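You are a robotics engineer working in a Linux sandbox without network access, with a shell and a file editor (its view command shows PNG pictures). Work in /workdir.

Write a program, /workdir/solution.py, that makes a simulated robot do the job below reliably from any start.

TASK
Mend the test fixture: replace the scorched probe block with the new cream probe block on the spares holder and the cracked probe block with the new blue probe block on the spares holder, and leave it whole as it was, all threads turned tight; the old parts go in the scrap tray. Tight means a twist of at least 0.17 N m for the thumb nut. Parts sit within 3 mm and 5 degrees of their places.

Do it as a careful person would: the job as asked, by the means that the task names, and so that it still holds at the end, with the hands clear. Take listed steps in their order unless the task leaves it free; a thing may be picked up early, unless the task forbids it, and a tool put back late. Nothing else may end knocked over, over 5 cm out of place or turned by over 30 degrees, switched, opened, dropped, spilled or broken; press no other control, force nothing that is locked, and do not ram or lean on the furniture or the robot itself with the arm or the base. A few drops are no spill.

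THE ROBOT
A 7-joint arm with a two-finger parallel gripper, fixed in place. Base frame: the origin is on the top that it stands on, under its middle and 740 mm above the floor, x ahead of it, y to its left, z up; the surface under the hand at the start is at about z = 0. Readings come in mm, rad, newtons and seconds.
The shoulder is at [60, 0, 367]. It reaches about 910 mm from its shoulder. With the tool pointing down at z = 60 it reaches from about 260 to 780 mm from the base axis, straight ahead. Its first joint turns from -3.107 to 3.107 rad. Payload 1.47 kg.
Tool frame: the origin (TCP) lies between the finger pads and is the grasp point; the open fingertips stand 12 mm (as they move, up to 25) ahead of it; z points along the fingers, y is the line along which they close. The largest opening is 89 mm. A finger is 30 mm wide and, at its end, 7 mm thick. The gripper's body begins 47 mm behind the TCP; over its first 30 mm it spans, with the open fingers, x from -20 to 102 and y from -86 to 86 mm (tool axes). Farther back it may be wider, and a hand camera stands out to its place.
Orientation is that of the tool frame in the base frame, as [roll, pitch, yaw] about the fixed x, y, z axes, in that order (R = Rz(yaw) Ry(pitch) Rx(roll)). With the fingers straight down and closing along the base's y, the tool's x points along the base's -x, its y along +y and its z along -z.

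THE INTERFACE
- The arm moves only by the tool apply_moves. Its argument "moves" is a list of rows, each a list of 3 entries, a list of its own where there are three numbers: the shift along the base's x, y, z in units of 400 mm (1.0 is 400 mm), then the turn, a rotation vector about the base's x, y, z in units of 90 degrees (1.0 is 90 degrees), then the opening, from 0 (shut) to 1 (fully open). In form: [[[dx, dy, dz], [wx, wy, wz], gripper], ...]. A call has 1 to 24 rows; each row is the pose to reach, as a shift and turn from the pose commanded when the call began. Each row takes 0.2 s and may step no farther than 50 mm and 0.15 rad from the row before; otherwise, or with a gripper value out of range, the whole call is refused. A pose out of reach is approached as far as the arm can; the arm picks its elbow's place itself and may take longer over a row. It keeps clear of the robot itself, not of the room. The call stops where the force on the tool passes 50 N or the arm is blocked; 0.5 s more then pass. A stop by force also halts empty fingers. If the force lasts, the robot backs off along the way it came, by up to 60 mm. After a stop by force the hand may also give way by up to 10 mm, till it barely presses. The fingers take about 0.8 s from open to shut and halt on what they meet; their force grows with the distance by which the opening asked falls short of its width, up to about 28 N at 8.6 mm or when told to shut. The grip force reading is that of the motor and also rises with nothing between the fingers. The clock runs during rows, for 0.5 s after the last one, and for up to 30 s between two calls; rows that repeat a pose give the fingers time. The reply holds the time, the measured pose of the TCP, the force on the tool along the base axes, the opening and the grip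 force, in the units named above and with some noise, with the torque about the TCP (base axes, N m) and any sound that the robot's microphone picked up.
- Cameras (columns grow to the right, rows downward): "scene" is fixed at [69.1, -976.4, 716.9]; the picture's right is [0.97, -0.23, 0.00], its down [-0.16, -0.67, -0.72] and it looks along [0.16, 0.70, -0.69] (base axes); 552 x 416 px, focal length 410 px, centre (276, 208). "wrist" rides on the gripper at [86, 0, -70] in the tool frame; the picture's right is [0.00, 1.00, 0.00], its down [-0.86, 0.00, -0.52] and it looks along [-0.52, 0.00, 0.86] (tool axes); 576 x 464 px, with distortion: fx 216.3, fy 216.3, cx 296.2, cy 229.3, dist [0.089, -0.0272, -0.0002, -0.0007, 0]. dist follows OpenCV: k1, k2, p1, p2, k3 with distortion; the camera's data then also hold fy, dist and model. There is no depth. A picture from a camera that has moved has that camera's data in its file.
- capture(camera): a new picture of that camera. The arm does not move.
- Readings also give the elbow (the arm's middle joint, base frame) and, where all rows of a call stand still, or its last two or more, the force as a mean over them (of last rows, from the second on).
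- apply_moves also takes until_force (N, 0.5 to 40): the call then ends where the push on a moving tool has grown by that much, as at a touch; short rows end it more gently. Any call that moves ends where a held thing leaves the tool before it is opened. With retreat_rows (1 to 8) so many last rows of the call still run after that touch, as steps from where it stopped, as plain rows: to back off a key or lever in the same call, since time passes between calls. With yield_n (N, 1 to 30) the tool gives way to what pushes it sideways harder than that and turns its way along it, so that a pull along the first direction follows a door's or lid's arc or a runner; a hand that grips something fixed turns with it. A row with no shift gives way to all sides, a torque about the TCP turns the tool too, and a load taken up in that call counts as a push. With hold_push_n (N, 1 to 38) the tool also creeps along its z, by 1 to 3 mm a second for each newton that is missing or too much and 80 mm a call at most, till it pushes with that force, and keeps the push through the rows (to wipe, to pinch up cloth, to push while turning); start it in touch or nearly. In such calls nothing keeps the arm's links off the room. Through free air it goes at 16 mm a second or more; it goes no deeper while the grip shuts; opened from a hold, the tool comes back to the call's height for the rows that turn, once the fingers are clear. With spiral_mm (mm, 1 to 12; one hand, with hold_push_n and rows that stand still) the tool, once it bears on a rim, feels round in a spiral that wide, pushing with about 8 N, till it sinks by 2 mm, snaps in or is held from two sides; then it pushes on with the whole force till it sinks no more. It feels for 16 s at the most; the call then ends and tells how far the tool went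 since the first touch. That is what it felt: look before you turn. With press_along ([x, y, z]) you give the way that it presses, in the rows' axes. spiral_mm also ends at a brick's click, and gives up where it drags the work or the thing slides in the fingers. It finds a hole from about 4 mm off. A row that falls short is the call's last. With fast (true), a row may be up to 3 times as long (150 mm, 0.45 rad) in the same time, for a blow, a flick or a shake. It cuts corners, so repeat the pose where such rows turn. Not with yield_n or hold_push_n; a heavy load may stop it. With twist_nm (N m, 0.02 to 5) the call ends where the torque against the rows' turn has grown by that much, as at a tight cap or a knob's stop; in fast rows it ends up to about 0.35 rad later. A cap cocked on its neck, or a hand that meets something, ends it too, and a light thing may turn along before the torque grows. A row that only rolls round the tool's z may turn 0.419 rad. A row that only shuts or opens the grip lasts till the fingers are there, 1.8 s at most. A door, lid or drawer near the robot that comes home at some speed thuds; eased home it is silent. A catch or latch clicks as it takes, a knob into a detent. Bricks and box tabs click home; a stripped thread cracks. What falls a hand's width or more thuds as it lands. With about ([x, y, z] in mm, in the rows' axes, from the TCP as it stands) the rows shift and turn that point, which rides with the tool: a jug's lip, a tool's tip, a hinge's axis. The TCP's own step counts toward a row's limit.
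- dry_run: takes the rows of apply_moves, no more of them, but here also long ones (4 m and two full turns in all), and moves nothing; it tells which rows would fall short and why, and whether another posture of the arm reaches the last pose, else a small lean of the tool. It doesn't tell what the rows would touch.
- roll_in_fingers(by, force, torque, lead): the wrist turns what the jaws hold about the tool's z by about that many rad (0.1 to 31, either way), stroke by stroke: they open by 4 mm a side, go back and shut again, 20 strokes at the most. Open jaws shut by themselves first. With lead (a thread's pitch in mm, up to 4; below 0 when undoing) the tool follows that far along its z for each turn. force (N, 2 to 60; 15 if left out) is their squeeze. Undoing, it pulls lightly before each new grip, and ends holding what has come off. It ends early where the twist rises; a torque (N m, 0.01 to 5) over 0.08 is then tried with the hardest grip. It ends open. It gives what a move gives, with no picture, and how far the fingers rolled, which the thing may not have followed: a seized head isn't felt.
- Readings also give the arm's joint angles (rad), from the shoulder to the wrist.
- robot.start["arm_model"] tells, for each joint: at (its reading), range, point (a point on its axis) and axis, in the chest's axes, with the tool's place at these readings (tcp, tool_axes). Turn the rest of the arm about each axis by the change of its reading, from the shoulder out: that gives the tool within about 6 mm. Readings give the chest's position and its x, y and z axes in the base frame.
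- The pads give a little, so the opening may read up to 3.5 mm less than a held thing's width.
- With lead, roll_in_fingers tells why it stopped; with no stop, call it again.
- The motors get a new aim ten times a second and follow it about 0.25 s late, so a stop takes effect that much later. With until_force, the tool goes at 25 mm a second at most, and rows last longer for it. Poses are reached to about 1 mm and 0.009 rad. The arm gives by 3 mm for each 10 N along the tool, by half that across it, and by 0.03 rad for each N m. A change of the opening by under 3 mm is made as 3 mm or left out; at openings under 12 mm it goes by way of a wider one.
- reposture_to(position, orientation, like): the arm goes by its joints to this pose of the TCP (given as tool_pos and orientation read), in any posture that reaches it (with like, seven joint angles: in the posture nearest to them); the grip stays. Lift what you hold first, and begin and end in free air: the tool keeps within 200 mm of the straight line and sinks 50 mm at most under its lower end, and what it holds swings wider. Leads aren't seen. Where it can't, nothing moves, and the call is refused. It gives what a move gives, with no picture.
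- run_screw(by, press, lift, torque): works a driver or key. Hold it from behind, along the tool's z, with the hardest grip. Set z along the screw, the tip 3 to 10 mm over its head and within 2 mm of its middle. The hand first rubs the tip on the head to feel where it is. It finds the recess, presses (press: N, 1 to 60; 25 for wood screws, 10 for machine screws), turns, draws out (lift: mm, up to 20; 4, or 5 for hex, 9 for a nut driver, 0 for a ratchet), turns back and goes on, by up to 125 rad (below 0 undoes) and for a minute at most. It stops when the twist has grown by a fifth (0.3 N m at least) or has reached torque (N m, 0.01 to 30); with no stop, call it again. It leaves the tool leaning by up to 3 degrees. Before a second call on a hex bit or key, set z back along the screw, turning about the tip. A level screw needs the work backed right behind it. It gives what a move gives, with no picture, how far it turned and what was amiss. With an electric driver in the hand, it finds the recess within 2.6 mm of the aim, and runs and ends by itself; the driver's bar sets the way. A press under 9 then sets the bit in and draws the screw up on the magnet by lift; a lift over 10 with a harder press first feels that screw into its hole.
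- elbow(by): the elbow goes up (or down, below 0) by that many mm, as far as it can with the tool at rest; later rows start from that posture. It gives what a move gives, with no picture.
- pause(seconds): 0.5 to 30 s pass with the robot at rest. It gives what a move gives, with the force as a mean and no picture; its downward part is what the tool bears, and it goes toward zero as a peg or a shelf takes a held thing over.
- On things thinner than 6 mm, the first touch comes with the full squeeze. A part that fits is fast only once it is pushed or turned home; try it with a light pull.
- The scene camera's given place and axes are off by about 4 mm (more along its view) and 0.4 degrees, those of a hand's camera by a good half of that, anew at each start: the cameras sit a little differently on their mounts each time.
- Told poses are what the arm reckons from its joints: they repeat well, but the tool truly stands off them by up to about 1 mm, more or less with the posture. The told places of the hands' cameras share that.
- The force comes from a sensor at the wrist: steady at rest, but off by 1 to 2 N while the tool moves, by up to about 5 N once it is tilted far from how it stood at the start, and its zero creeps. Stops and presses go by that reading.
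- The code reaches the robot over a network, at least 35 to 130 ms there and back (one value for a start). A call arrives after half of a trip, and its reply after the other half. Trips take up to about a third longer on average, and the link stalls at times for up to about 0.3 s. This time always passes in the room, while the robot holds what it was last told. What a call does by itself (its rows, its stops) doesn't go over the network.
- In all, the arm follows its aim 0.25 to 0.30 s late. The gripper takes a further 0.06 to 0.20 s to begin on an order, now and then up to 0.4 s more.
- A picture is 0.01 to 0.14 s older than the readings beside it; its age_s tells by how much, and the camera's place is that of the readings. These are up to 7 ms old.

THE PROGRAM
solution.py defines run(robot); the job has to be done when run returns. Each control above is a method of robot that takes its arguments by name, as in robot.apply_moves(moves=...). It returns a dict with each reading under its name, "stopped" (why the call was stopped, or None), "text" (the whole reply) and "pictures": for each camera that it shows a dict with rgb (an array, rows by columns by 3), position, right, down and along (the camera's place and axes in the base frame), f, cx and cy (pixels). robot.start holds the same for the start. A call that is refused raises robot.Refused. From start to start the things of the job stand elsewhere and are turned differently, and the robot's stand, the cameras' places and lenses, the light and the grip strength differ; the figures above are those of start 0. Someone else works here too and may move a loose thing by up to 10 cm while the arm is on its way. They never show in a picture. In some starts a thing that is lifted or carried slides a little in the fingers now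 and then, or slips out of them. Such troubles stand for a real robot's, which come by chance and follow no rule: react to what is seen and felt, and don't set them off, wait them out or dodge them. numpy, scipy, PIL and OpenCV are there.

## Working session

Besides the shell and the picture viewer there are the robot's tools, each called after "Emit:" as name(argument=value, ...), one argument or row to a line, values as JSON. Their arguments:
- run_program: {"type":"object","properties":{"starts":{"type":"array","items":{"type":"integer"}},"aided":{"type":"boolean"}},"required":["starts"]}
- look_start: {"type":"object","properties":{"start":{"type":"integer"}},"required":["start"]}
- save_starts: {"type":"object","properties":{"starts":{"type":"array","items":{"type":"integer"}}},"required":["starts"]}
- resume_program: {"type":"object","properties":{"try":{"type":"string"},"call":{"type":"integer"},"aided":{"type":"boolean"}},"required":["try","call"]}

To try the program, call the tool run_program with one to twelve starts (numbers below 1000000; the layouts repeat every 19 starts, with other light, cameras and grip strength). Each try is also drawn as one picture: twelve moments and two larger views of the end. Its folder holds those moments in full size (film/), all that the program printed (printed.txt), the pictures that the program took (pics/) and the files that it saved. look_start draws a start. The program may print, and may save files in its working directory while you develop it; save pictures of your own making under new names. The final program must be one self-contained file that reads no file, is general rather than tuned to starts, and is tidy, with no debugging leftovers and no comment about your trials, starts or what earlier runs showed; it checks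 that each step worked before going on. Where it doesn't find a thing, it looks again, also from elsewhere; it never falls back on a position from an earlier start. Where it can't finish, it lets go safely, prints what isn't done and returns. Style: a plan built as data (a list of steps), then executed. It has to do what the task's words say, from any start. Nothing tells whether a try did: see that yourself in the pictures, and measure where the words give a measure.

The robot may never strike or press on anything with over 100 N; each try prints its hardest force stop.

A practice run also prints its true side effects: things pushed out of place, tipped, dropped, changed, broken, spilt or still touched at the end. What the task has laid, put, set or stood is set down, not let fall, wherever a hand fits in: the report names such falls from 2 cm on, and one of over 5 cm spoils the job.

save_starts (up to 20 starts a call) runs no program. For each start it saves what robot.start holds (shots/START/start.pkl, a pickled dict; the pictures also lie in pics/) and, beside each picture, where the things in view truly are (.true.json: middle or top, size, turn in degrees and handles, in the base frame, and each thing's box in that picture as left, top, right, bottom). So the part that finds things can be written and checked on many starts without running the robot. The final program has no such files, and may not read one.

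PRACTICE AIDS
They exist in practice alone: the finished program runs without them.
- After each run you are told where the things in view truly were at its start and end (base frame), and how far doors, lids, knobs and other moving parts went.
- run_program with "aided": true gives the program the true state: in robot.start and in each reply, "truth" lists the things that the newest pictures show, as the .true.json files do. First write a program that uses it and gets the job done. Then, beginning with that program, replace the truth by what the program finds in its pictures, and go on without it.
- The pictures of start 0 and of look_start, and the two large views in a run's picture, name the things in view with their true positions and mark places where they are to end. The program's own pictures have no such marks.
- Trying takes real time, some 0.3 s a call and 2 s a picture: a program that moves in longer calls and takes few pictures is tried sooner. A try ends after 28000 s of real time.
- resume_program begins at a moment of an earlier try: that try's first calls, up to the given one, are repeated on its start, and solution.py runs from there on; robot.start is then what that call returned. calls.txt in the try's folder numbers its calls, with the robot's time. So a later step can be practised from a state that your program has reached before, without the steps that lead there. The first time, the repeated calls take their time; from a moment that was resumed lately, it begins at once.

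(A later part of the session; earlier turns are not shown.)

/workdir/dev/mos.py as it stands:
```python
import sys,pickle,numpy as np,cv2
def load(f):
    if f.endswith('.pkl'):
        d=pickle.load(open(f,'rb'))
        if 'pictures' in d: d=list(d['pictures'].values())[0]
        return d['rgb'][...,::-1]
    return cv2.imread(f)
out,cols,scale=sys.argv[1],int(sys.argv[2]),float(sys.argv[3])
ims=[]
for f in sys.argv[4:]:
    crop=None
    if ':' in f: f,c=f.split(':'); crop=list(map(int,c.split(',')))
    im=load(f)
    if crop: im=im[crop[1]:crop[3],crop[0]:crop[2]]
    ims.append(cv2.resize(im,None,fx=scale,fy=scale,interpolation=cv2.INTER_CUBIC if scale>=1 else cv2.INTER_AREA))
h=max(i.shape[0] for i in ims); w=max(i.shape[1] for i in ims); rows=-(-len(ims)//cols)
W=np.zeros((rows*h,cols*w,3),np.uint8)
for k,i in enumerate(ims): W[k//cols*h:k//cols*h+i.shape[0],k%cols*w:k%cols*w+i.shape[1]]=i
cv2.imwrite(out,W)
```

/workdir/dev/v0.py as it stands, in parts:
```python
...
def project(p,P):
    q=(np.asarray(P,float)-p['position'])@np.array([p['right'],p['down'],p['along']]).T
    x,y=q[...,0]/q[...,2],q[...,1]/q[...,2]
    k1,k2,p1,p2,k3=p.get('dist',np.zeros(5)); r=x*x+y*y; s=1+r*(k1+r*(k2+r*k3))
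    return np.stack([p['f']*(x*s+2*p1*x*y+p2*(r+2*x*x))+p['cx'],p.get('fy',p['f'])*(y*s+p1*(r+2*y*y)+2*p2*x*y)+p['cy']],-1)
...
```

```bash
cd /workdir; head -n 40 $(ls -d runs/* | tail -1)/printed.txt | cut -c1-170
```

```text
[0.305, -0.129, -0.323, 2.784, -0.086, 0.478, 0.061] (array([-0.  , -0.12,  0.  ,  2.78, -0.  ,  0.48, -0.  ]), np.float64(0.025348840802166706))
yaw 180 inward 0
[270.   0.  36.] [-0.    0.28  0.    3.08  0.   -0.22 -0.  ] 0.0 every row is in reach
[245.   0.  36.] [-0.    0.29  0.    3.15  0.   -0.29 -0.  ] 0.0 every row is in reach
[220.   0.  36.] [-0.    0.31  0.    3.16  0.   -0.38 -0.  ] 32.3 row 1 (row 1: joint 4 at its end (1 is at the shoulder); short by 12.0 mm and 0.0 rad; another posture o
[190.   0.  36.] [-0.    0.33  0.    3.16  0.   -0.48 -0.  ] 80.5 row 1, 2 (row 1: joint 4 at its end (1 is at the shoulder); short by 49.0 mm and 0.0 rad; no clear postu
yaw 180 inward 15
[270.   0.  36.] [-0.    0.26  0.    2.89 -0.    0.25  0.  ] 0.0 every row is in reach
[245.   0.  36.] [-0.    0.23  0.    2.97 -0.    0.2   0.  ] 0.1 every row is in reach
[220.   0.  36.] [-0.    0.21  0.    3.05 -0.    0.15  0.  ] 0.0 every row is in reach
[190.   0.  36.] [-0.    0.19  0.    3.14  0.    0.08 -0.  ] 0.0 every row is in reach
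yaw 180 inward 30
[270.   0.  36.] [-0.    0.37  0.    2.67 -0.    0.62  0.  ] 0.0 every row is in reach
[245.   0.  36.] [-0.    0.34  0.    2.75 -0.    0.58  0.  ] 0.0 every row is in reach
[220.   0.  36.] [-0.    0.31  0.    2.83 -0.    0.53  0.  ] 0.0 every row is in reach
[190.   0.  36.] [-0.    0.28  0.    2.92 -0.    0.46  0.  ] 0.1 every row is in reach
yaw 180 inward 45
[270.   0.  36.] [-0.    0.55  0.    2.43 -0.    0.95  0.  ] 0.1 every row is in reach
[245.   0.  36.] [-0.    0.52  0.    2.51 -0.    0.9   0.  ] 0.4 every row is in reach
[220.   0.  36.] [-0.    0.49  0.    2.6  -0.    0.84  0.  ] 0.0 every row is in reach
[190.   0.  36.] [-0.    0.45  0.    2.69 -0.    0.78  0.  ] 0.0 every row is in reach
yaw 100 inward 0
[270.   0.  36.] [-0.    0.28  0.    3.08  0.   -0.22  1.4 ] 0.0 every row is in reach
[245.   0.  36.] [-0.    0.29  0.    3.15  0.   -0.29  1.4 ] 0.0 every row is in reach
[220.   0.  36.] [-0.    0.31  0.    3.16  0.   -0.38  1.4 ] 32.4 row 1, 2 (row 1: joint 4 at its end (1 is at the shoulder); short by 17.0 mm and 0.14 rad; no clear post
[190.   0.  36.] [-0.    0.33  0.    3.16  0.   -0.48  1.4 ] 80.6 row 1, 2 (row 1: joint 4 at its end (1 is at the shoulder); short by 49.0 mm and 0.349 rad; no clear pos
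yaw 100 inward 15
[270.   0.  36.] [-0.    0.26  0.    2.89 -0.    0.25  1.4 ] 0.0 every row is in reach
[245.   0.  36.] [-0.    0.23  0.    2.97 -0.    0.2   1.4 ] 0.1 every row is in reach
[220.   0.  36.] [-0.    0.21  0.    3.05 -0.    0.15  1.4 ] 0.0 every row is in reach
[190.   0.  36.] [-0.    0.19  0.    3.14  0.    0.08  1.4 ] 0.1 row 2 (row 2: the arm would meet the robot's body; short by 53.0 mm and 0.0 rad; no clear posture reaches
yaw 100 inward 30
[270.   0.  36.] [-0.    0.37  0.    2.67 -0.    0.62  1.4 ] 0.0 every row is in reach
[245.   0.  36.] [-0.    0.34  0.    2.75 -0.    0.58  1.4 ] 0.0 every row is in reach
[220.   0.  36.] [-0.    0.31  0.    2.83 -0.    0.53  1.4 ] 0.0 every row is in reach
[190.   0.  36.] [-0.    0.28  0.    2.92 -0.    0.46  1.4 ] 0.1 every row is in reach
yaw 100 inward 45
[270.   0.  36.] [-0.    0.55  0.    2.43 -0.    0.95  1.4 ] 0.1 every row is in reach
[245.   0.  36.] [-0.    0.52  0.    2.51 -0.    0.9   1.4 ] 0.4 every row is in reach
[220.   0.  36.] [-0.    0.49  0.    2.6  -0.    0.84  1.4 ] 0.0 every row is in reach
```

```bash
cd /workdir; cat > dev/t2.py <<'E'
import sys; sys.path.insert(0,'dev')
from v0 import *
out=[]
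for f,x in (('w0',15),('w24',15),('w50',15),('w88',15)):
    d=pickle.load(open(f'runs/004_start0/{f}.pkl','rb')); p=d['pictures']['wrist']; a=d['arm']
    R=Rot.from_euler('xyz',a['orientation']).as_matrix(); s=4
    Y,Z=np.meshgrid(np.arange(-10,95,1/s),np.arange(35,-75,-1/s))
    uv=project(p,np.stack([0*Y+x,Y,Z],-1)@R.T+a['tool_pos']).astype(np.float32)
    im=cv2.remap(np.ascontiguousarray(p['rgb'][...,::-1]),uv[...,0],uv[...,1],cv2.INTER_CUBIC); im=(255*(im/255)**0.6).astype(np.uint8)
    for y in range(-10,95,10):
        for z in range(-70,35,10): cv2.circle(im,((y+10)*s,(35-z)*s),2 if y%50==0 and z%50==0 else 1,(0,0,255) if y and z else (0,255,255),-1)
    out.append(im)
cv2.imwrite('pics/a.png',np.hstack(out))
E
python3 dev/t2.py
```

```text
(no output)
```

View /workdir/pics/a.png

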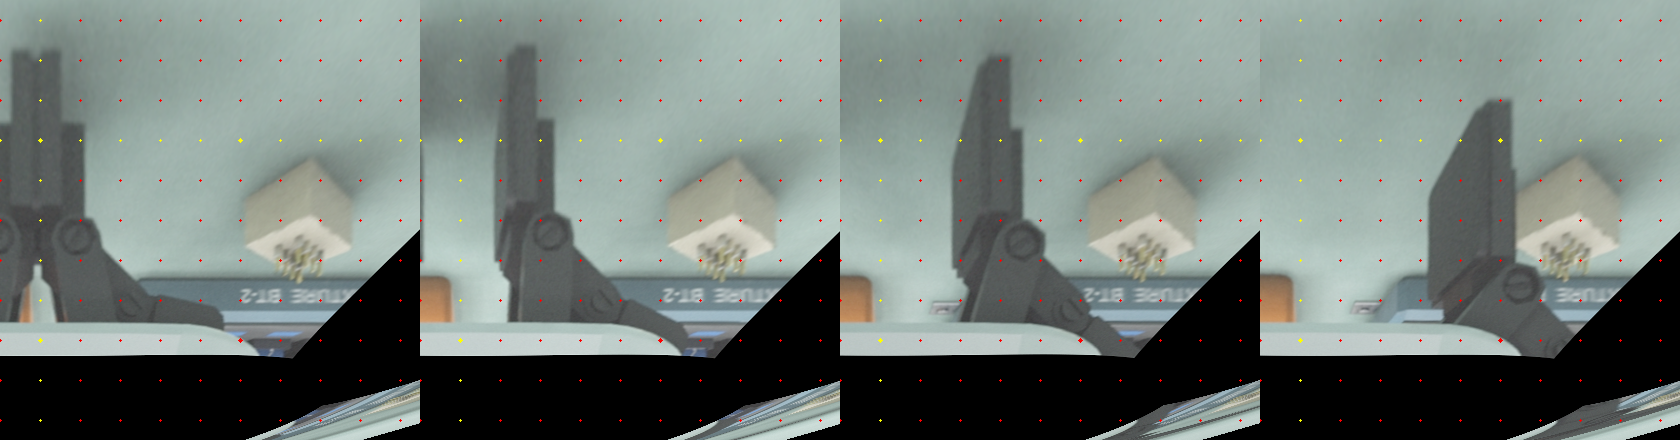

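```bash
mkdir -p /workdir/src; cd /workdir; cat > src/a_geometry.py <<'E'
"""Mend the test fixture: swap its two damaged probe blocks for the new ones.

Lengths are in mm, angles in rad, and poses are 4x4 matrices in the base frame.
The fixture's frame lies on the table under its middle, with x along the row of
pockets toward the blue end and y away from the colour tabs.
"""
import itertools

import cv2
import numpy as np
from scipy.spatial.transform import Rotation

UP = np.array([0.0, 0.0, 1.0])


class Trouble(Exception):
    """Something did not work; the step may be tried again from a fresh look."""


# ------------------------------------------------------------------ geometry

def pose(position=(0, 0, 0), turn=(0, 0, 0)):
    """A pose from a position and a rotation vector or matrix."""
    T = np.eye(4)
    turn = np.asarray(turn, float)
    T[:3, :3] = turn if turn.ndim == 2 else cv2.Rodrigues(turn)[0]
    T[:3, 3] = position
    return T


def flat(x, y, z=0.0, yaw=0.0):
    return pose((x, y, z), (0, 0, yaw))


def inv(T):
    return pose(-T[:3, :3].T @ T[:3, 3], T[:3, :3].T)


def carry(T, points):
    return np.asarray(points, float) @ T[:3, :3].T + T[:3, 3]


def shifted(T, by):
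    return pose(by) @ T


def turned(T, turn, about=None):
    """T turned by a base-frame rotation vector about a point (its origin if none)."""
    about = T[:3, 3] if about is None else np.asarray(about, float)
    return pose(about, turn) @ pose(-about) @ T


def turn_between(A, B):
    return Rotation.from_matrix(B[:3, :3] @ A[:3, :3].T).as_rotvec()


def swing(a, b):
    """The smallest rotation vector that takes direction a to direction b."""
    axis = np.cross(a, b)
    return unit(axis) * np.arctan2(norm(axis), np.dot(a, b))


def norm(v):
    return float(np.linalg.norm(v))


def unit(v):
    return np.asarray(v, float) / max(norm(v), 1e-9)


def wrap(angle):
    return (angle + np.pi) % (2 * np.pi) - np.pi


def yaw_of(T):
    return np.arctan2(T[1, 0], T[0, 0])


def tilt_of(T):
    return np.arccos(np.clip(T[2, 2], -1, 1))


def gap(A, B):
    return norm(A[:3, 3] - B[:3, 3])


def hand_pose(position, heading, lean=(0, 0, 0)):
    """Fingers down, the camera looking along heading, then leant by a rotation vector."""
    return turned(flat(*position, heading) @ pose(turn=(0, np.pi, 0)), lean)


def rectangle(x0, x1, y0, y1):
    return [(x0, y0), (x1, y0), (x1, y1), (x0, y1)]


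def circle(radius, x=0.0, y=0.0, sides=20):
    angles = np.arange(sides) * 2 * np.pi / sides
    return np.c_[x + radius * np.cos(angles), y + radius * np.sin(angles)]


class Prism:
    """A convex upright prism; with no height, a marking on a surface that faces up."""

    def __init__(self, outline, bottom, top, place=np.eye(4)):
        outline = np.array(outline, float)
        n = len(outline)
        along = np.roll(outline, -1, 0) - outline
        sides = np.c_[along[:, 1], -along[:, 0], np.zeros(n)]
        sides /= np.linalg.norm(sides, axis=1)[:, None]
        low, high = np.arange(n), np.arange(n) + n
        self.solid = top > bottom
        self.corners = carry(place, np.r_[np.c_[outline, np.full(n, bottom)],
                                          np.c_[outline, np.full(n, top)]])
        self.normals = np.r_[sides, [UP, -UP]] @ place[:3, :3].T
        self.faces = [[i, (i + 1) % n, (i + 1) % n + n, i + n] for i in low] + [high, low]
        self.offsets = np.array([m @ self.corners[f[0]] for m, f in zip(self.normals, self.faces)])
        self.edges = [(i + n, (i + 1) % n + n, n, i if self.solid else n) for i in low]
        if self.solid:
            self.edges += [(i, (i + 1) % n, n + 1, i) for i in low]
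            self.edges += [(i, i + n, i, (i - 1) % n) for i in low]

    def distance(self, points):
        """A lower bound of the points' distances; below zero inside."""
        return (points @ self.normals.T - self.offsets).max(-1)

    def hides(self, points, eye, margin=-0.3):
        """Whether the prism, grown by the margin, stands between the points and the eye."""
        out = points @ self.normals.T - self.offsets - margin
        rate = (eye - points) @ self.normals.T
        t = -out / np.where(np.abs(rate) < 1e-9, 1e-9, rate)
        enter = np.where(rate < 0, t, 0).max(1)
        leave = np.where(rate >= 0, t, 1).min(1)
        return np.maximum(enter, 0) < np.minimum(leave, 1)

    def outline_points(self, spacing):
        """Points along the edges: place, direction, and the two faces that meet there."""
        rows = []
        for i, j, a, b in self.edges:
            step = self.corners[j] - self.corners[i]
            count = max(1, round(norm(step) / spacing))
            rows += [(*(self.corners[i] + step * (k + 0.5) / count), *unit(step), a, b)
                     for k in range(count)]
        rows = np.array(rows)
        return rows[:, :3], rows[:, 3:6], rows[:, 6:].astype(int)


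def box(x0, x1, y0, y1, z0, z1):
    return Prism(rectangle(min(x0, x1), max(x0, x1), min(y0, y1), max(y0, y1)), z0, z1)


def skin(prisms, spacing):
    """Points over the prisms' edges and faces, for clearance checks."""
    points = []
    for prism in prisms:
        points += [prism.corners, prism.outline_points(spacing)[0],
                   [prism.corners[face].mean(0) for face in prism.faces]]
    return np.concatenate(points)


def clearance(points, obstacles):
    """The least distance from the points to obstacles given as (pose, prism)."""
    return min(prism.distance(carry(inv(T), points)).min() for T, prism in obstacles)


E
cat > src/c_arm.py <<'E'
# ------------------------------------------------------------------- the arm

FULL_OPENING = 88.8
SHOULDER = np.array([60.0, 0.0])
STAND = [(np.eye(4), prism) for prism in (
    box(-150, 140, -140, 212, 0, 102),
    Prism(circle(68, *SHOULDER, sides=12), 100, 430),
    Prism(circle(40, -120, 168, sides=8), 100, 900))]
HAND_BODY = [box(-22, 22, -86, 86, -100, -47), box(-40, 40, -55, 55, -150, -62),
             box(58, 104, -25, 25, -105, -47), box(30, 80, -15, 15, -165, -100),
             box(-72, -35, -28, 28, -165, -95), box(-50, 50, -50, 50, -300, -150)]
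HAND_BODY_SKIN = skin(HAND_BODY, 25)


def tip_depth(opening):
    """How far the fingertips stand ahead of the TCP."""
    return float(np.interp(opening, (0, 12, 24, 32, 44, 50, 58, 70, 89),
                           (24.6, 25.4, 25.3, 24.9, 23.7, 23.1, 21.6, 18.9, 12.3)))


def fingers(opening):
    tip, half = tip_depth(opening), opening / 2
    steps = ((15, 6.5, 18, 0), (15, 11, 40, 18), (18, 17, 52, 40), (18, 36, 72, 52))
    return [box(-x, x, side * half, side * (half + thick), tip - back, tip - front)
            for x, thick, back, front in steps for side in (-1, 1)]


def hand_skin(opening):
    return np.r_[skin(fingers(opening), 8), HAND_BODY_SKIN]


def bearing_of(position):
    return np.arctan2(position[1] - SHOULDER[1], position[0] - SHOULDER[0])


def split_hand_pose(T):
    """Heading and lean, as hand_pose takes them."""
    lean = swing(-UP, T[:3, 2])
    upright = turned(T, -lean)
    return np.arctan2(-upright[1, 0], -upright[0, 0]), lean


class Arm:
    """Moves the tool through absolute poses and keeps the latest readings."""

    def __init__(self, robot):
        self.robot = robot
        self.reading = robot.start
        self.opening = min(FULL_OPENING, self.width)
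        model, chest = robot.start["arm_model"], np.array(robot.start["chest position"])
        self.rest, self.limits = np.array(model["at"]), np.array(model["range"])
        self.axes = np.array([unit(axis) for axis in model["axis"]])
        self.pivots = np.array(model["point"]) + chest
        self.rest_pose = pose(np.array(model["tcp"]) + chest, np.array(model["tool_axes"]).T)
        self.resync()

    @property
    def tool(self):
        turn = Rotation.from_euler("xyz", self.reading["orientation"]).as_matrix()
        return pose(self.reading["tool_pos"], turn)

    @property
    def width(self):
        return self.reading["gripper_width"]

    def resync(self):
        """Take the measured pose as the commanded one; later readings refine it."""
        self.aim, self.trust = self.tool, 1

    def joints_for(self, T):
        """Joint angles for a pose with the elbow up, or None if it is out of reach."""
        bearing = bearing_of(T[:3, 3])
        q = np.array([bearing, 0.3, 0, 2.1, 0, 0.8, wrap(bearing - split_hand_pose(T)[0] - np.pi)])
        free = [0, 1, 3, 4, 5, 6]
        for _ in range(30):
            link, axes, pivots = np.eye(4), [], []
            for axis, pivot, angle in zip(self.axes, self.pivots, q - self.rest):
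                axes.append(link[:3, :3] @ axis)
                pivots.append(carry(link, pivot))
                link = link @ pose(pivot, axis * angle) @ pose(-pivot)
            tool = link @ self.rest_pose
            error = np.r_[T[:3, 3] - tool[:3, 3], 200 * turn_between(tool, T)]
            if np.abs(error).max() < 1:
                q[6] = wrap(q[6])
                return q if q[3] > 0.7 else None
            J = np.c_[np.cross(axes, tool[:3, 3] - np.array(pivots)), 200 * np.array(axes)][free].T
            step = np.linalg.solve(J.T @ J + 100 * np.eye(6), J.T @ error)
            q[free] += step / max(1, np.abs(step).max() / 0.4)
            q[:6] = np.clip(q[:6], self.limits[:6, 0] + 0.03, self.limits[:6, 1] - 0.03)
        return None

    def reaches(self, T):
        q = self.joints_for(T)
        return q is not None and abs(q[6]) < 2.95

    def rows(self, poses):
        return [[((T[:3, 3] - self.aim[:3, 3]) / 400).tolist(),
                 (turn_between(self.aim, T) / (np.pi / 2)).tolist(),
                 float(self.opening / FULL_OPENING)] for T in poses]

    def follow(self, poses, **options):
        """Go through the poses; returns why the arm stopped short, or None."""
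        for first in range(0, len(poses), 20):
            part = poses[first:first + 20]
            self.reading = self.robot.apply_moves(moves=self.rows(part), **options)
            if self.reading["stopped"] or gap(self.tool, part[-1]) > 8 or "hold_push_n" in options:
                self.resync()
                return self.reading["stopped"] or "it ended elsewhere"
            self.aim = part[-1]
        self.trust += 1
        self.aim = turned(shifted(self.aim, (self.tool - self.aim)[:3, 3] / self.trust),
                          turn_between(self.aim, self.tool) / self.trust)
        return None

    def line_to(self, goal, step):
        shift, turn = goal[:3, 3] - self.aim[:3, 3], turn_between(self.aim, goal)
        count = int(max(norm(shift) / step, norm(turn) / 0.12)) + 1
        return [shifted(turned(self.aim, turn * k / count), shift * k / count)
                for k in range(1, count + 1)]

    def go(self, poses):
        """A move through free air that has to arrive."""
        stop = self.follow(poses + poses[-1:])
        if stop:
            raise Trouble(f"a move did not arrive: {stop}")

    def move(self, goal, step=20):
        self.go(self.line_to(goal, step))

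    def feel(self, goal, force, step=4):
        """Go straight toward the goal until something is touched; True if it was."""
        stop = self.follow(self.line_to(goal, step) + [goal], until_force=force)
        if stop and "left the tool" in stop:
            raise Trouble("the part left the fingers")
        return stop is not None

    def set_opening(self, opening):
        self.opening = min(opening, FULL_OPENING)
        self.follow([self.aim] * 3)

    def call(self, control, **arguments):
        """Use one of the robot's own routines."""
        self.reading = getattr(self.robot, control)(**arguments)
        self.resync()
        return self.reading

    def sweep(self, start, goal, roll):
        """Poses from start to goal that swing round the shoulder, and the wrist's roll there."""
        def coordinates(T):
            heading, lean = split_hand_pose(T)
            radius = norm(T[:2, 3] - SHOULDER)
            return np.array([radius, bearing_of(T[:3, 3]), T[2, 3], heading, *lean])

        joints = self.joints_for(goal)
        if joints is None:
            return None, roll
        a = coordinates(start)
        change = coordinates(goal) - a
        unwound = change[1] - (joints[6] - roll)
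        change[3] = unwound + wrap(change[3] - unwound)
        length = norm([change[0], change[1] * (a[0] + max(change[0], 0)), change[2]])
        count = int(max(length / 35, (abs(change[3]) + norm(change[4:])) / 0.13)) + 1
        poses = []
        for k in range(1, count + 1):
            radius, bearing, z, heading, *lean = a + change * k / count
            xy = SHOULDER + radius * np.array([np.cos(bearing), np.sin(bearing)])
            poses.append(hand_pose((*xy, z), heading, lean))
        return poses, joints[6]

    def path_through(self, stops):
        """The poses of a tour from the present pose, or None if it leaves the reach."""
        poses, roll = [self.aim], self.reading["joint angles"][6]
        for stop in stops:
            leg, roll = self.sweep(poses[-1], stop, roll)
            if leg is None:
                return None
            poses += leg
        return poses[1:]

    def raise_elbow(self):
        if abs(self.reading["joint angles"][2]) > 0.45:
            self.call("elbow", by=200)


E
cat > dev/collect.py <<'E'
import pickle
def save(robot,arm,name,cam='wrist'):
    r=robot.capture(camera=cam)
    pickle.dump(dict(pic=r['pictures'][cam],truth=r['truth'],tool=arm.tool,width=arm.width,joints=arm.reading['joint angles']),open(name+'.pkl','wb'))
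    return r['truth']
def run(robot):
    arm=Arm(robot); truth={}
    def note(ts):
        for t in ts:
            if 'centre' in t: truth[t['name']+('L' if t['centre'][2]<30 and 'probe' in t['name'] else '')]=t
    note(robot.start['truth'])
    pl=truth['guide plate']; F=flat(*pl['centre'][:2],0,np.radians(pl['yaw']))
    def obstacles():
        o=STAND+[(F,box(-135,135,-55,55,0,80)),(np.eye(4),box(-2000,2000,-2000,2000,-10,45))]
        if 'leaflet' in truth:
            l=truth['leaflet']; o.append((flat(*l['centre'][:2],0,np.radians(l['yaw']))@pose(turn=np.array([[0,0,1],[1,0,0],[0,1,0.]])),Prism([(-100,0),(100,0),(100,268),(40,268)],-212,212)))
        return o
    H=hand_skin(88)
    def travel(goal):
        if not arm.reaches(goal) or clearance(carry(goal,H),obstacles())<12: return False
        up=lambda T,z: shifted(T,UP*max(0,z-T[2,3]))
        for z in (0,140,200,330):
            p=arm.path_through([up(arm.aim,z),up(goal,z),goal])
            if p and min(clearance(carry(T,H),obstacles()) for T in p)>5:
                arm.go(p); arm.raise_elbow(); return True
        return False
    b=bearing_of(F[:3,3]); y=yaw_of(F)
    for k,dx in enumerate((0,-220)):
        c=carry(F,(dx,-40,300)); b=bearing_of(c); r=np.array([np.cos(b),np.sin(b),0])
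        for off in (-40,0,40,80,120):
            if travel(hand_pose(c+off*r,b+np.pi)): note(save(robot,arm,f'over{k}')); break
    note(save(robot,arm,'scene1','scene'))
    for k in range(4):
        for d in (0,0.3,-0.3):
            h=y+k*np.pi/2+d
            if travel(hand_pose(carry(F,(0,0,125))+20*np.array([np.cos(h),np.sin(h),0]),h)): note(save(robot,arm,f'fix{k}')); break
    for n in ('cream','blue'):
        c=np.array(truth[n+' probe blockL']['centre']); b=bearing_of(c); k=0
        for h in b+np.pi+np.array([-2.1,-1,0,1,2.1]):
            done=False
            for lean in (0,0.3,0.55):
                for dist in (100,130):
                    T=hand_pose((0,0,0),h,lean*np.array([-np.sin(b),np.cos(b),0])); T=shifted(T,c-carry(T,(10,0,dist)))
                    if not done and travel(T): note(save(robot,arm,f'{n}{k}')); k+=1; done=True
        print(n,k)
E
cat src/a_geometry.py src/c_arm.py dev/collect.py > solution.py
```

```text
(no output)
```

Emit:
run_program(
  starts=[1,2,7,18],
  aided=true,
)

```text
start 1: the program ran to its end; ended at 69 s after 39 calls; force stops 0; side effects: none; picture: runs/011_start1/film.png
truly, at the start (base frame, mm): cream probe block middle [190.0, 440.0, 51.0], turned 90.0 degrees; cream probe block middle [140.0, 310.0, 19.0], turned 86.0 degrees; blue probe block middle [293.0, 183.0, 17.0], turned 172.0 degrees; blue probe block middle [190.0, 560.0, 51.0], turned 90.0 degrees; guide plate middle [190.0, 500.0, 60.0], turned 90.0 degrees; thumb nut middle [190.0, 388.0, 72.0], turned 90.0 degrees; thumb nut middle [190.0, 612.0, 72.0], turned 90.0 degrees; scorched probe block middle [190.0, 480.0, 51.0], turned 90.0 degrees; cracked probe block middle [190.0, 520.0, 51.0], turned 90.0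 degrees; scrap top [190.0, 770.0, 4.0], turned 90.0 degrees; leaflet middle [-87.0, 514.0, 133.0], turned 84.0 degrees; spares holder middle [155.0, 231.0, 6.0], turned 103.0 degrees
truly, at the end (base frame, mm): cream probe block middle [190.0, 440.0, 51.0], turned 90.0 degrees; cream probe block middle [140.0, 310.0, 19.0], turned 86.0 degrees; blue probe block middle [293.0, 183.0, 17.0], turned 172.0 degrees; blue probe block middle [190.0, 560.0, 51.0], turned 90.0 degrees; guide plate middle [190.0, 500.0, 60.0], turned 90.0 degrees; thumb nut middle [190.0, 388.0, 72.0], turned 90.0 degrees; thumb nut middle [190.0, 612.0, 72.0], turned 90.0 degrees; scorched probe block middle [190.0, 480.0, 51.0], turned 90.0 degrees; cracked probe block middle [190.0, 520.0, 51.0], turned 90.0 degrees; scrap top [190.0, 770.0, 4.0], turned 90.0 degrees; spares holder middle [155.0, 231.0, 6.0], turned 103.0 degrees
cream 5
blue 5

start 2: the program ran to its end; ended at 79 s after 46 calls; force stops 0; side effects: none; picture: runs/011_start2/film.png
truly, at the start (base frame, mm): cream probe block middle [389.0, 50.0, 51.0], turned -45.0 degrees; cream probe block middle [269.0, 156.0, 19.0], turned 1.0 degrees; blue probe block middle [190.0, 34.0, 23.0], turned -34.0 degrees; blue probe block middle [474.0, -35.0, 51.0], turned -45.0 degrees; guide plate middle [431.0, 7.0, 60.0], turned -45.0 degrees; thumb nut middle [352.0, 86.0, 72.0], turned -45.0 degrees; thumb nut middle [511.0, -72.0, 72.0], turned -45.0 degrees; scorched probe block middle [417.0, 21.0, 51.0], turned -45.0 degrees; cracked probe block middle [445.0, -7.0, 51.0], turned -45.0 degrees; scrap top [622.0, -184.0, 4.0], turned -45.0 degrees; torch middle [537.0, -424.0, 22.0],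 turned -58.0 degrees; scrap tray middle [622.0, -184.0, 18.0], turned -45.0 degrees
truly, at the end (base frame, mm): cream probe block middle [389.0, 50.0, 51.0], turned -45.0 degrees; cream probe block middle [269.0, 156.0, 19.0], turned 1.0 degrees; blue probe block middle [190.0, 34.0, 23.0], turned -34.0 degrees; blue probe block middle [474.0, -35.0, 51.0], turned -45.0 degrees; guide plate middle [431.0, 7.0, 60.0], turned -45.0 degrees; thumb nut middle [352.0, 86.0, 72.0], turned -45.0 degrees; thumb nut middle [511.0, -72.0, 72.0], turned -45.0 degrees; scorched probe block middle [417.0, 21.0, 51.0], turned -45.0 degrees; cracked probe block middle [445.0, -7.0, 51.0], turned -45.0 degrees; scrap top [622.0, -184.0, 4.0], turned -45.0 degrees; spares holder middle [221.0, 100.0, 6.0], turned -74.0 degrees
cream 5
blue 5

start 7: the program ran to its end; ended at 74 s after 42 calls; force stops 0; side effects: none; picture: runs/011_start7/film.png
truly, at the start (base frame, mm): cream probe block middle [190.0, 440.0, 51.0], turned 90.0 degrees; cream probe block middle [369.0, 539.0, 17.0], turned 23.0 degrees; blue probe block middle [287.0, 167.0, 17.0], turned -41.0 degrees; blue probe block middle [190.0, 560.0, 51.0], turned 90.0 degrees; guide plate middle [190.0, 500.0, 60.0], turned 90.0 degrees; thumb nut middle [190.0, 388.0, 72.0], turned 90.0 degrees; thumb nut middle [190.0, 612.0, 72.0], turned 90.0 degrees; scorched probe block middle [190.0, 480.0, 51.0], turned 90.0 degrees; cracked probe block middle [190.0, 520.0, 51.0], turned 90.0 degrees; scrap top [190.0, 770.0, 4.0], turned 90.0 degrees; leaflet middle [-62.0, 441.0, 133.0], turned 105.0 degrees; spares holder middle [190.0, 235.0, 6.0], turned 90.0 degrees
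truly, at the end (base frame, mm): cream probe block middle [190.0, 440.0, 51.0], turned 90.0 degrees; cream probe block middle [369.0, 539.0, 17.0], turned 23.0 degrees; blue probe block middle [287.0, 167.0, 17.0], turned -41.0 degrees; blue probe block middle [190.0, 560.0, 51.0], turned 90.0 degrees; guide plate middle [190.0, 500.0, 60.0], turned 90.0 degrees; thumb nut middle [190.0, 388.0, 72.0], turned 90.0 degrees; thumb nut middle [190.0, 612.0, 72.0], turned 90.0 degrees; scorched probe block middle [190.0, 480.0, 51.0], turned 90.0 degrees; cracked probe block middle [190.0, 520.0, 51.0], turned 90.0 degrees; scrap top [190.0, 770.0, 4.0], turned 90.0 degrees; spares holder middle [190.0, 235.0, 6.0], turned 90.0 degrees; leaflet middle [-62.0, 441.0, 133.0], turned 105.0 degrees
cream 5
blue 5

start 18: the program ran to its end; ended at 75 s after 40 calls; force stops 0; side effects: none; picture: runs/011_start18/film.png
truly, at the start (base frame, mm): cream probe block middle [310.0, -440.0, 51.0], turned -90.0 degrees; cream probe block middle [361.0, -265.0, 11.0], turned 61.0 degrees; blue probe block middle [425.0, -147.0, 17.0], turned -110.0 degrees; blue probe block middle [310.0, -560.0, 51.0], turned -90.0 degrees; guide plate middle [310.0, -500.0, 60.0], turned -90.0 degrees; thumb nut middle [310.0, -388.0, 72.0], turned -90.0 degrees; thumb nut middle [310.0, -612.0, 72.0], turned -90.0 degrees; scorched probe block middle [310.0, -480.0, 51.0], turned -90.0 degrees; cracked probe block middle [310.0, -520.0, 51.0], turned -90.0 degrees; scrap top [310.0, -770.0, 4.0], turned -90.0 degrees; spares holder middle [284.0, -246.0, 6.0], turned -80.0 degrees
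truly, at the end (base frame, mm): cream probe block middle [310.0, -440.0, 51.0], turned -90.0 degrees; cream probe block middle [361.0, -265.0, 11.0], turned 61.0 degrees; blue probe block middle [425.0, -147.0, 17.0], turned -110.0 degrees; blue probe block middle [310.0, -560.0, 51.0], turned -90.0 degrees; guide plate middle [310.0, -500.0, 60.0], turned -90.0 degrees; thumb nut middle [310.0, -388.0, 72.0], turned -90.0 degrees; thumb nut middle [310.0, -612.0, 72.0], turned -90.0 degrees; scorched probe block middle [310.0, -480.0, 51.0], turned -90.0 degrees; cracked probe block middle [310.0, -520.0, 51.0], turned -90.0 degrees; scrap top [310.0, -770.0, 4.0], turned -90.0 degrees; spares holder middle [284.0, -246.0, 6.0], turned -80.0 degrees; leaflet middle [559.0, -451.0, 133.0], turned -100.0 degrees
cream 5
blue 5
```

```bash
cd /workdir; R=runs/011_start; C=196,130,396,300; python3 dev/mos.py pics/a.png 5 1.8 ${R}1/cream{0,1,2,3,4}.pkl:$C ${R}2/cream{0,1,2,3,4}.pkl:$C ${R}2/blue{0,1,2,3,4}.pkl:$C ${R}18/cream{0,1,2,3,4}.pkl:$C 2>&1 | tail -1; sed -i "s/if 'pictures' in d: d=list(d\['pictures'\].values())\[0\]/d=list(d['pictures'].values())[0] if 'pictures' in d else d.get('pic',d)/" dev/mos.py;  python3 dev/mos.py pics/a.png 5 1.8 ${R}1/cream{0,1,2,3,4}.pkl:$C ${R}2/cream{0,1,2,3,4}.pkl:$C ${R}2/blue{0,1,2,3,4}.pkl:$C ${R}18/cream{0,1,2,3,4}.pkl:$C; python3 dev/mos.py pics/b.png 4 0.75 ${R}{1,2,7,18}/over0.pkl ${R}{1,2,7,18}/fix1.pkl
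```

```text
KeyError: 'rgb'
```

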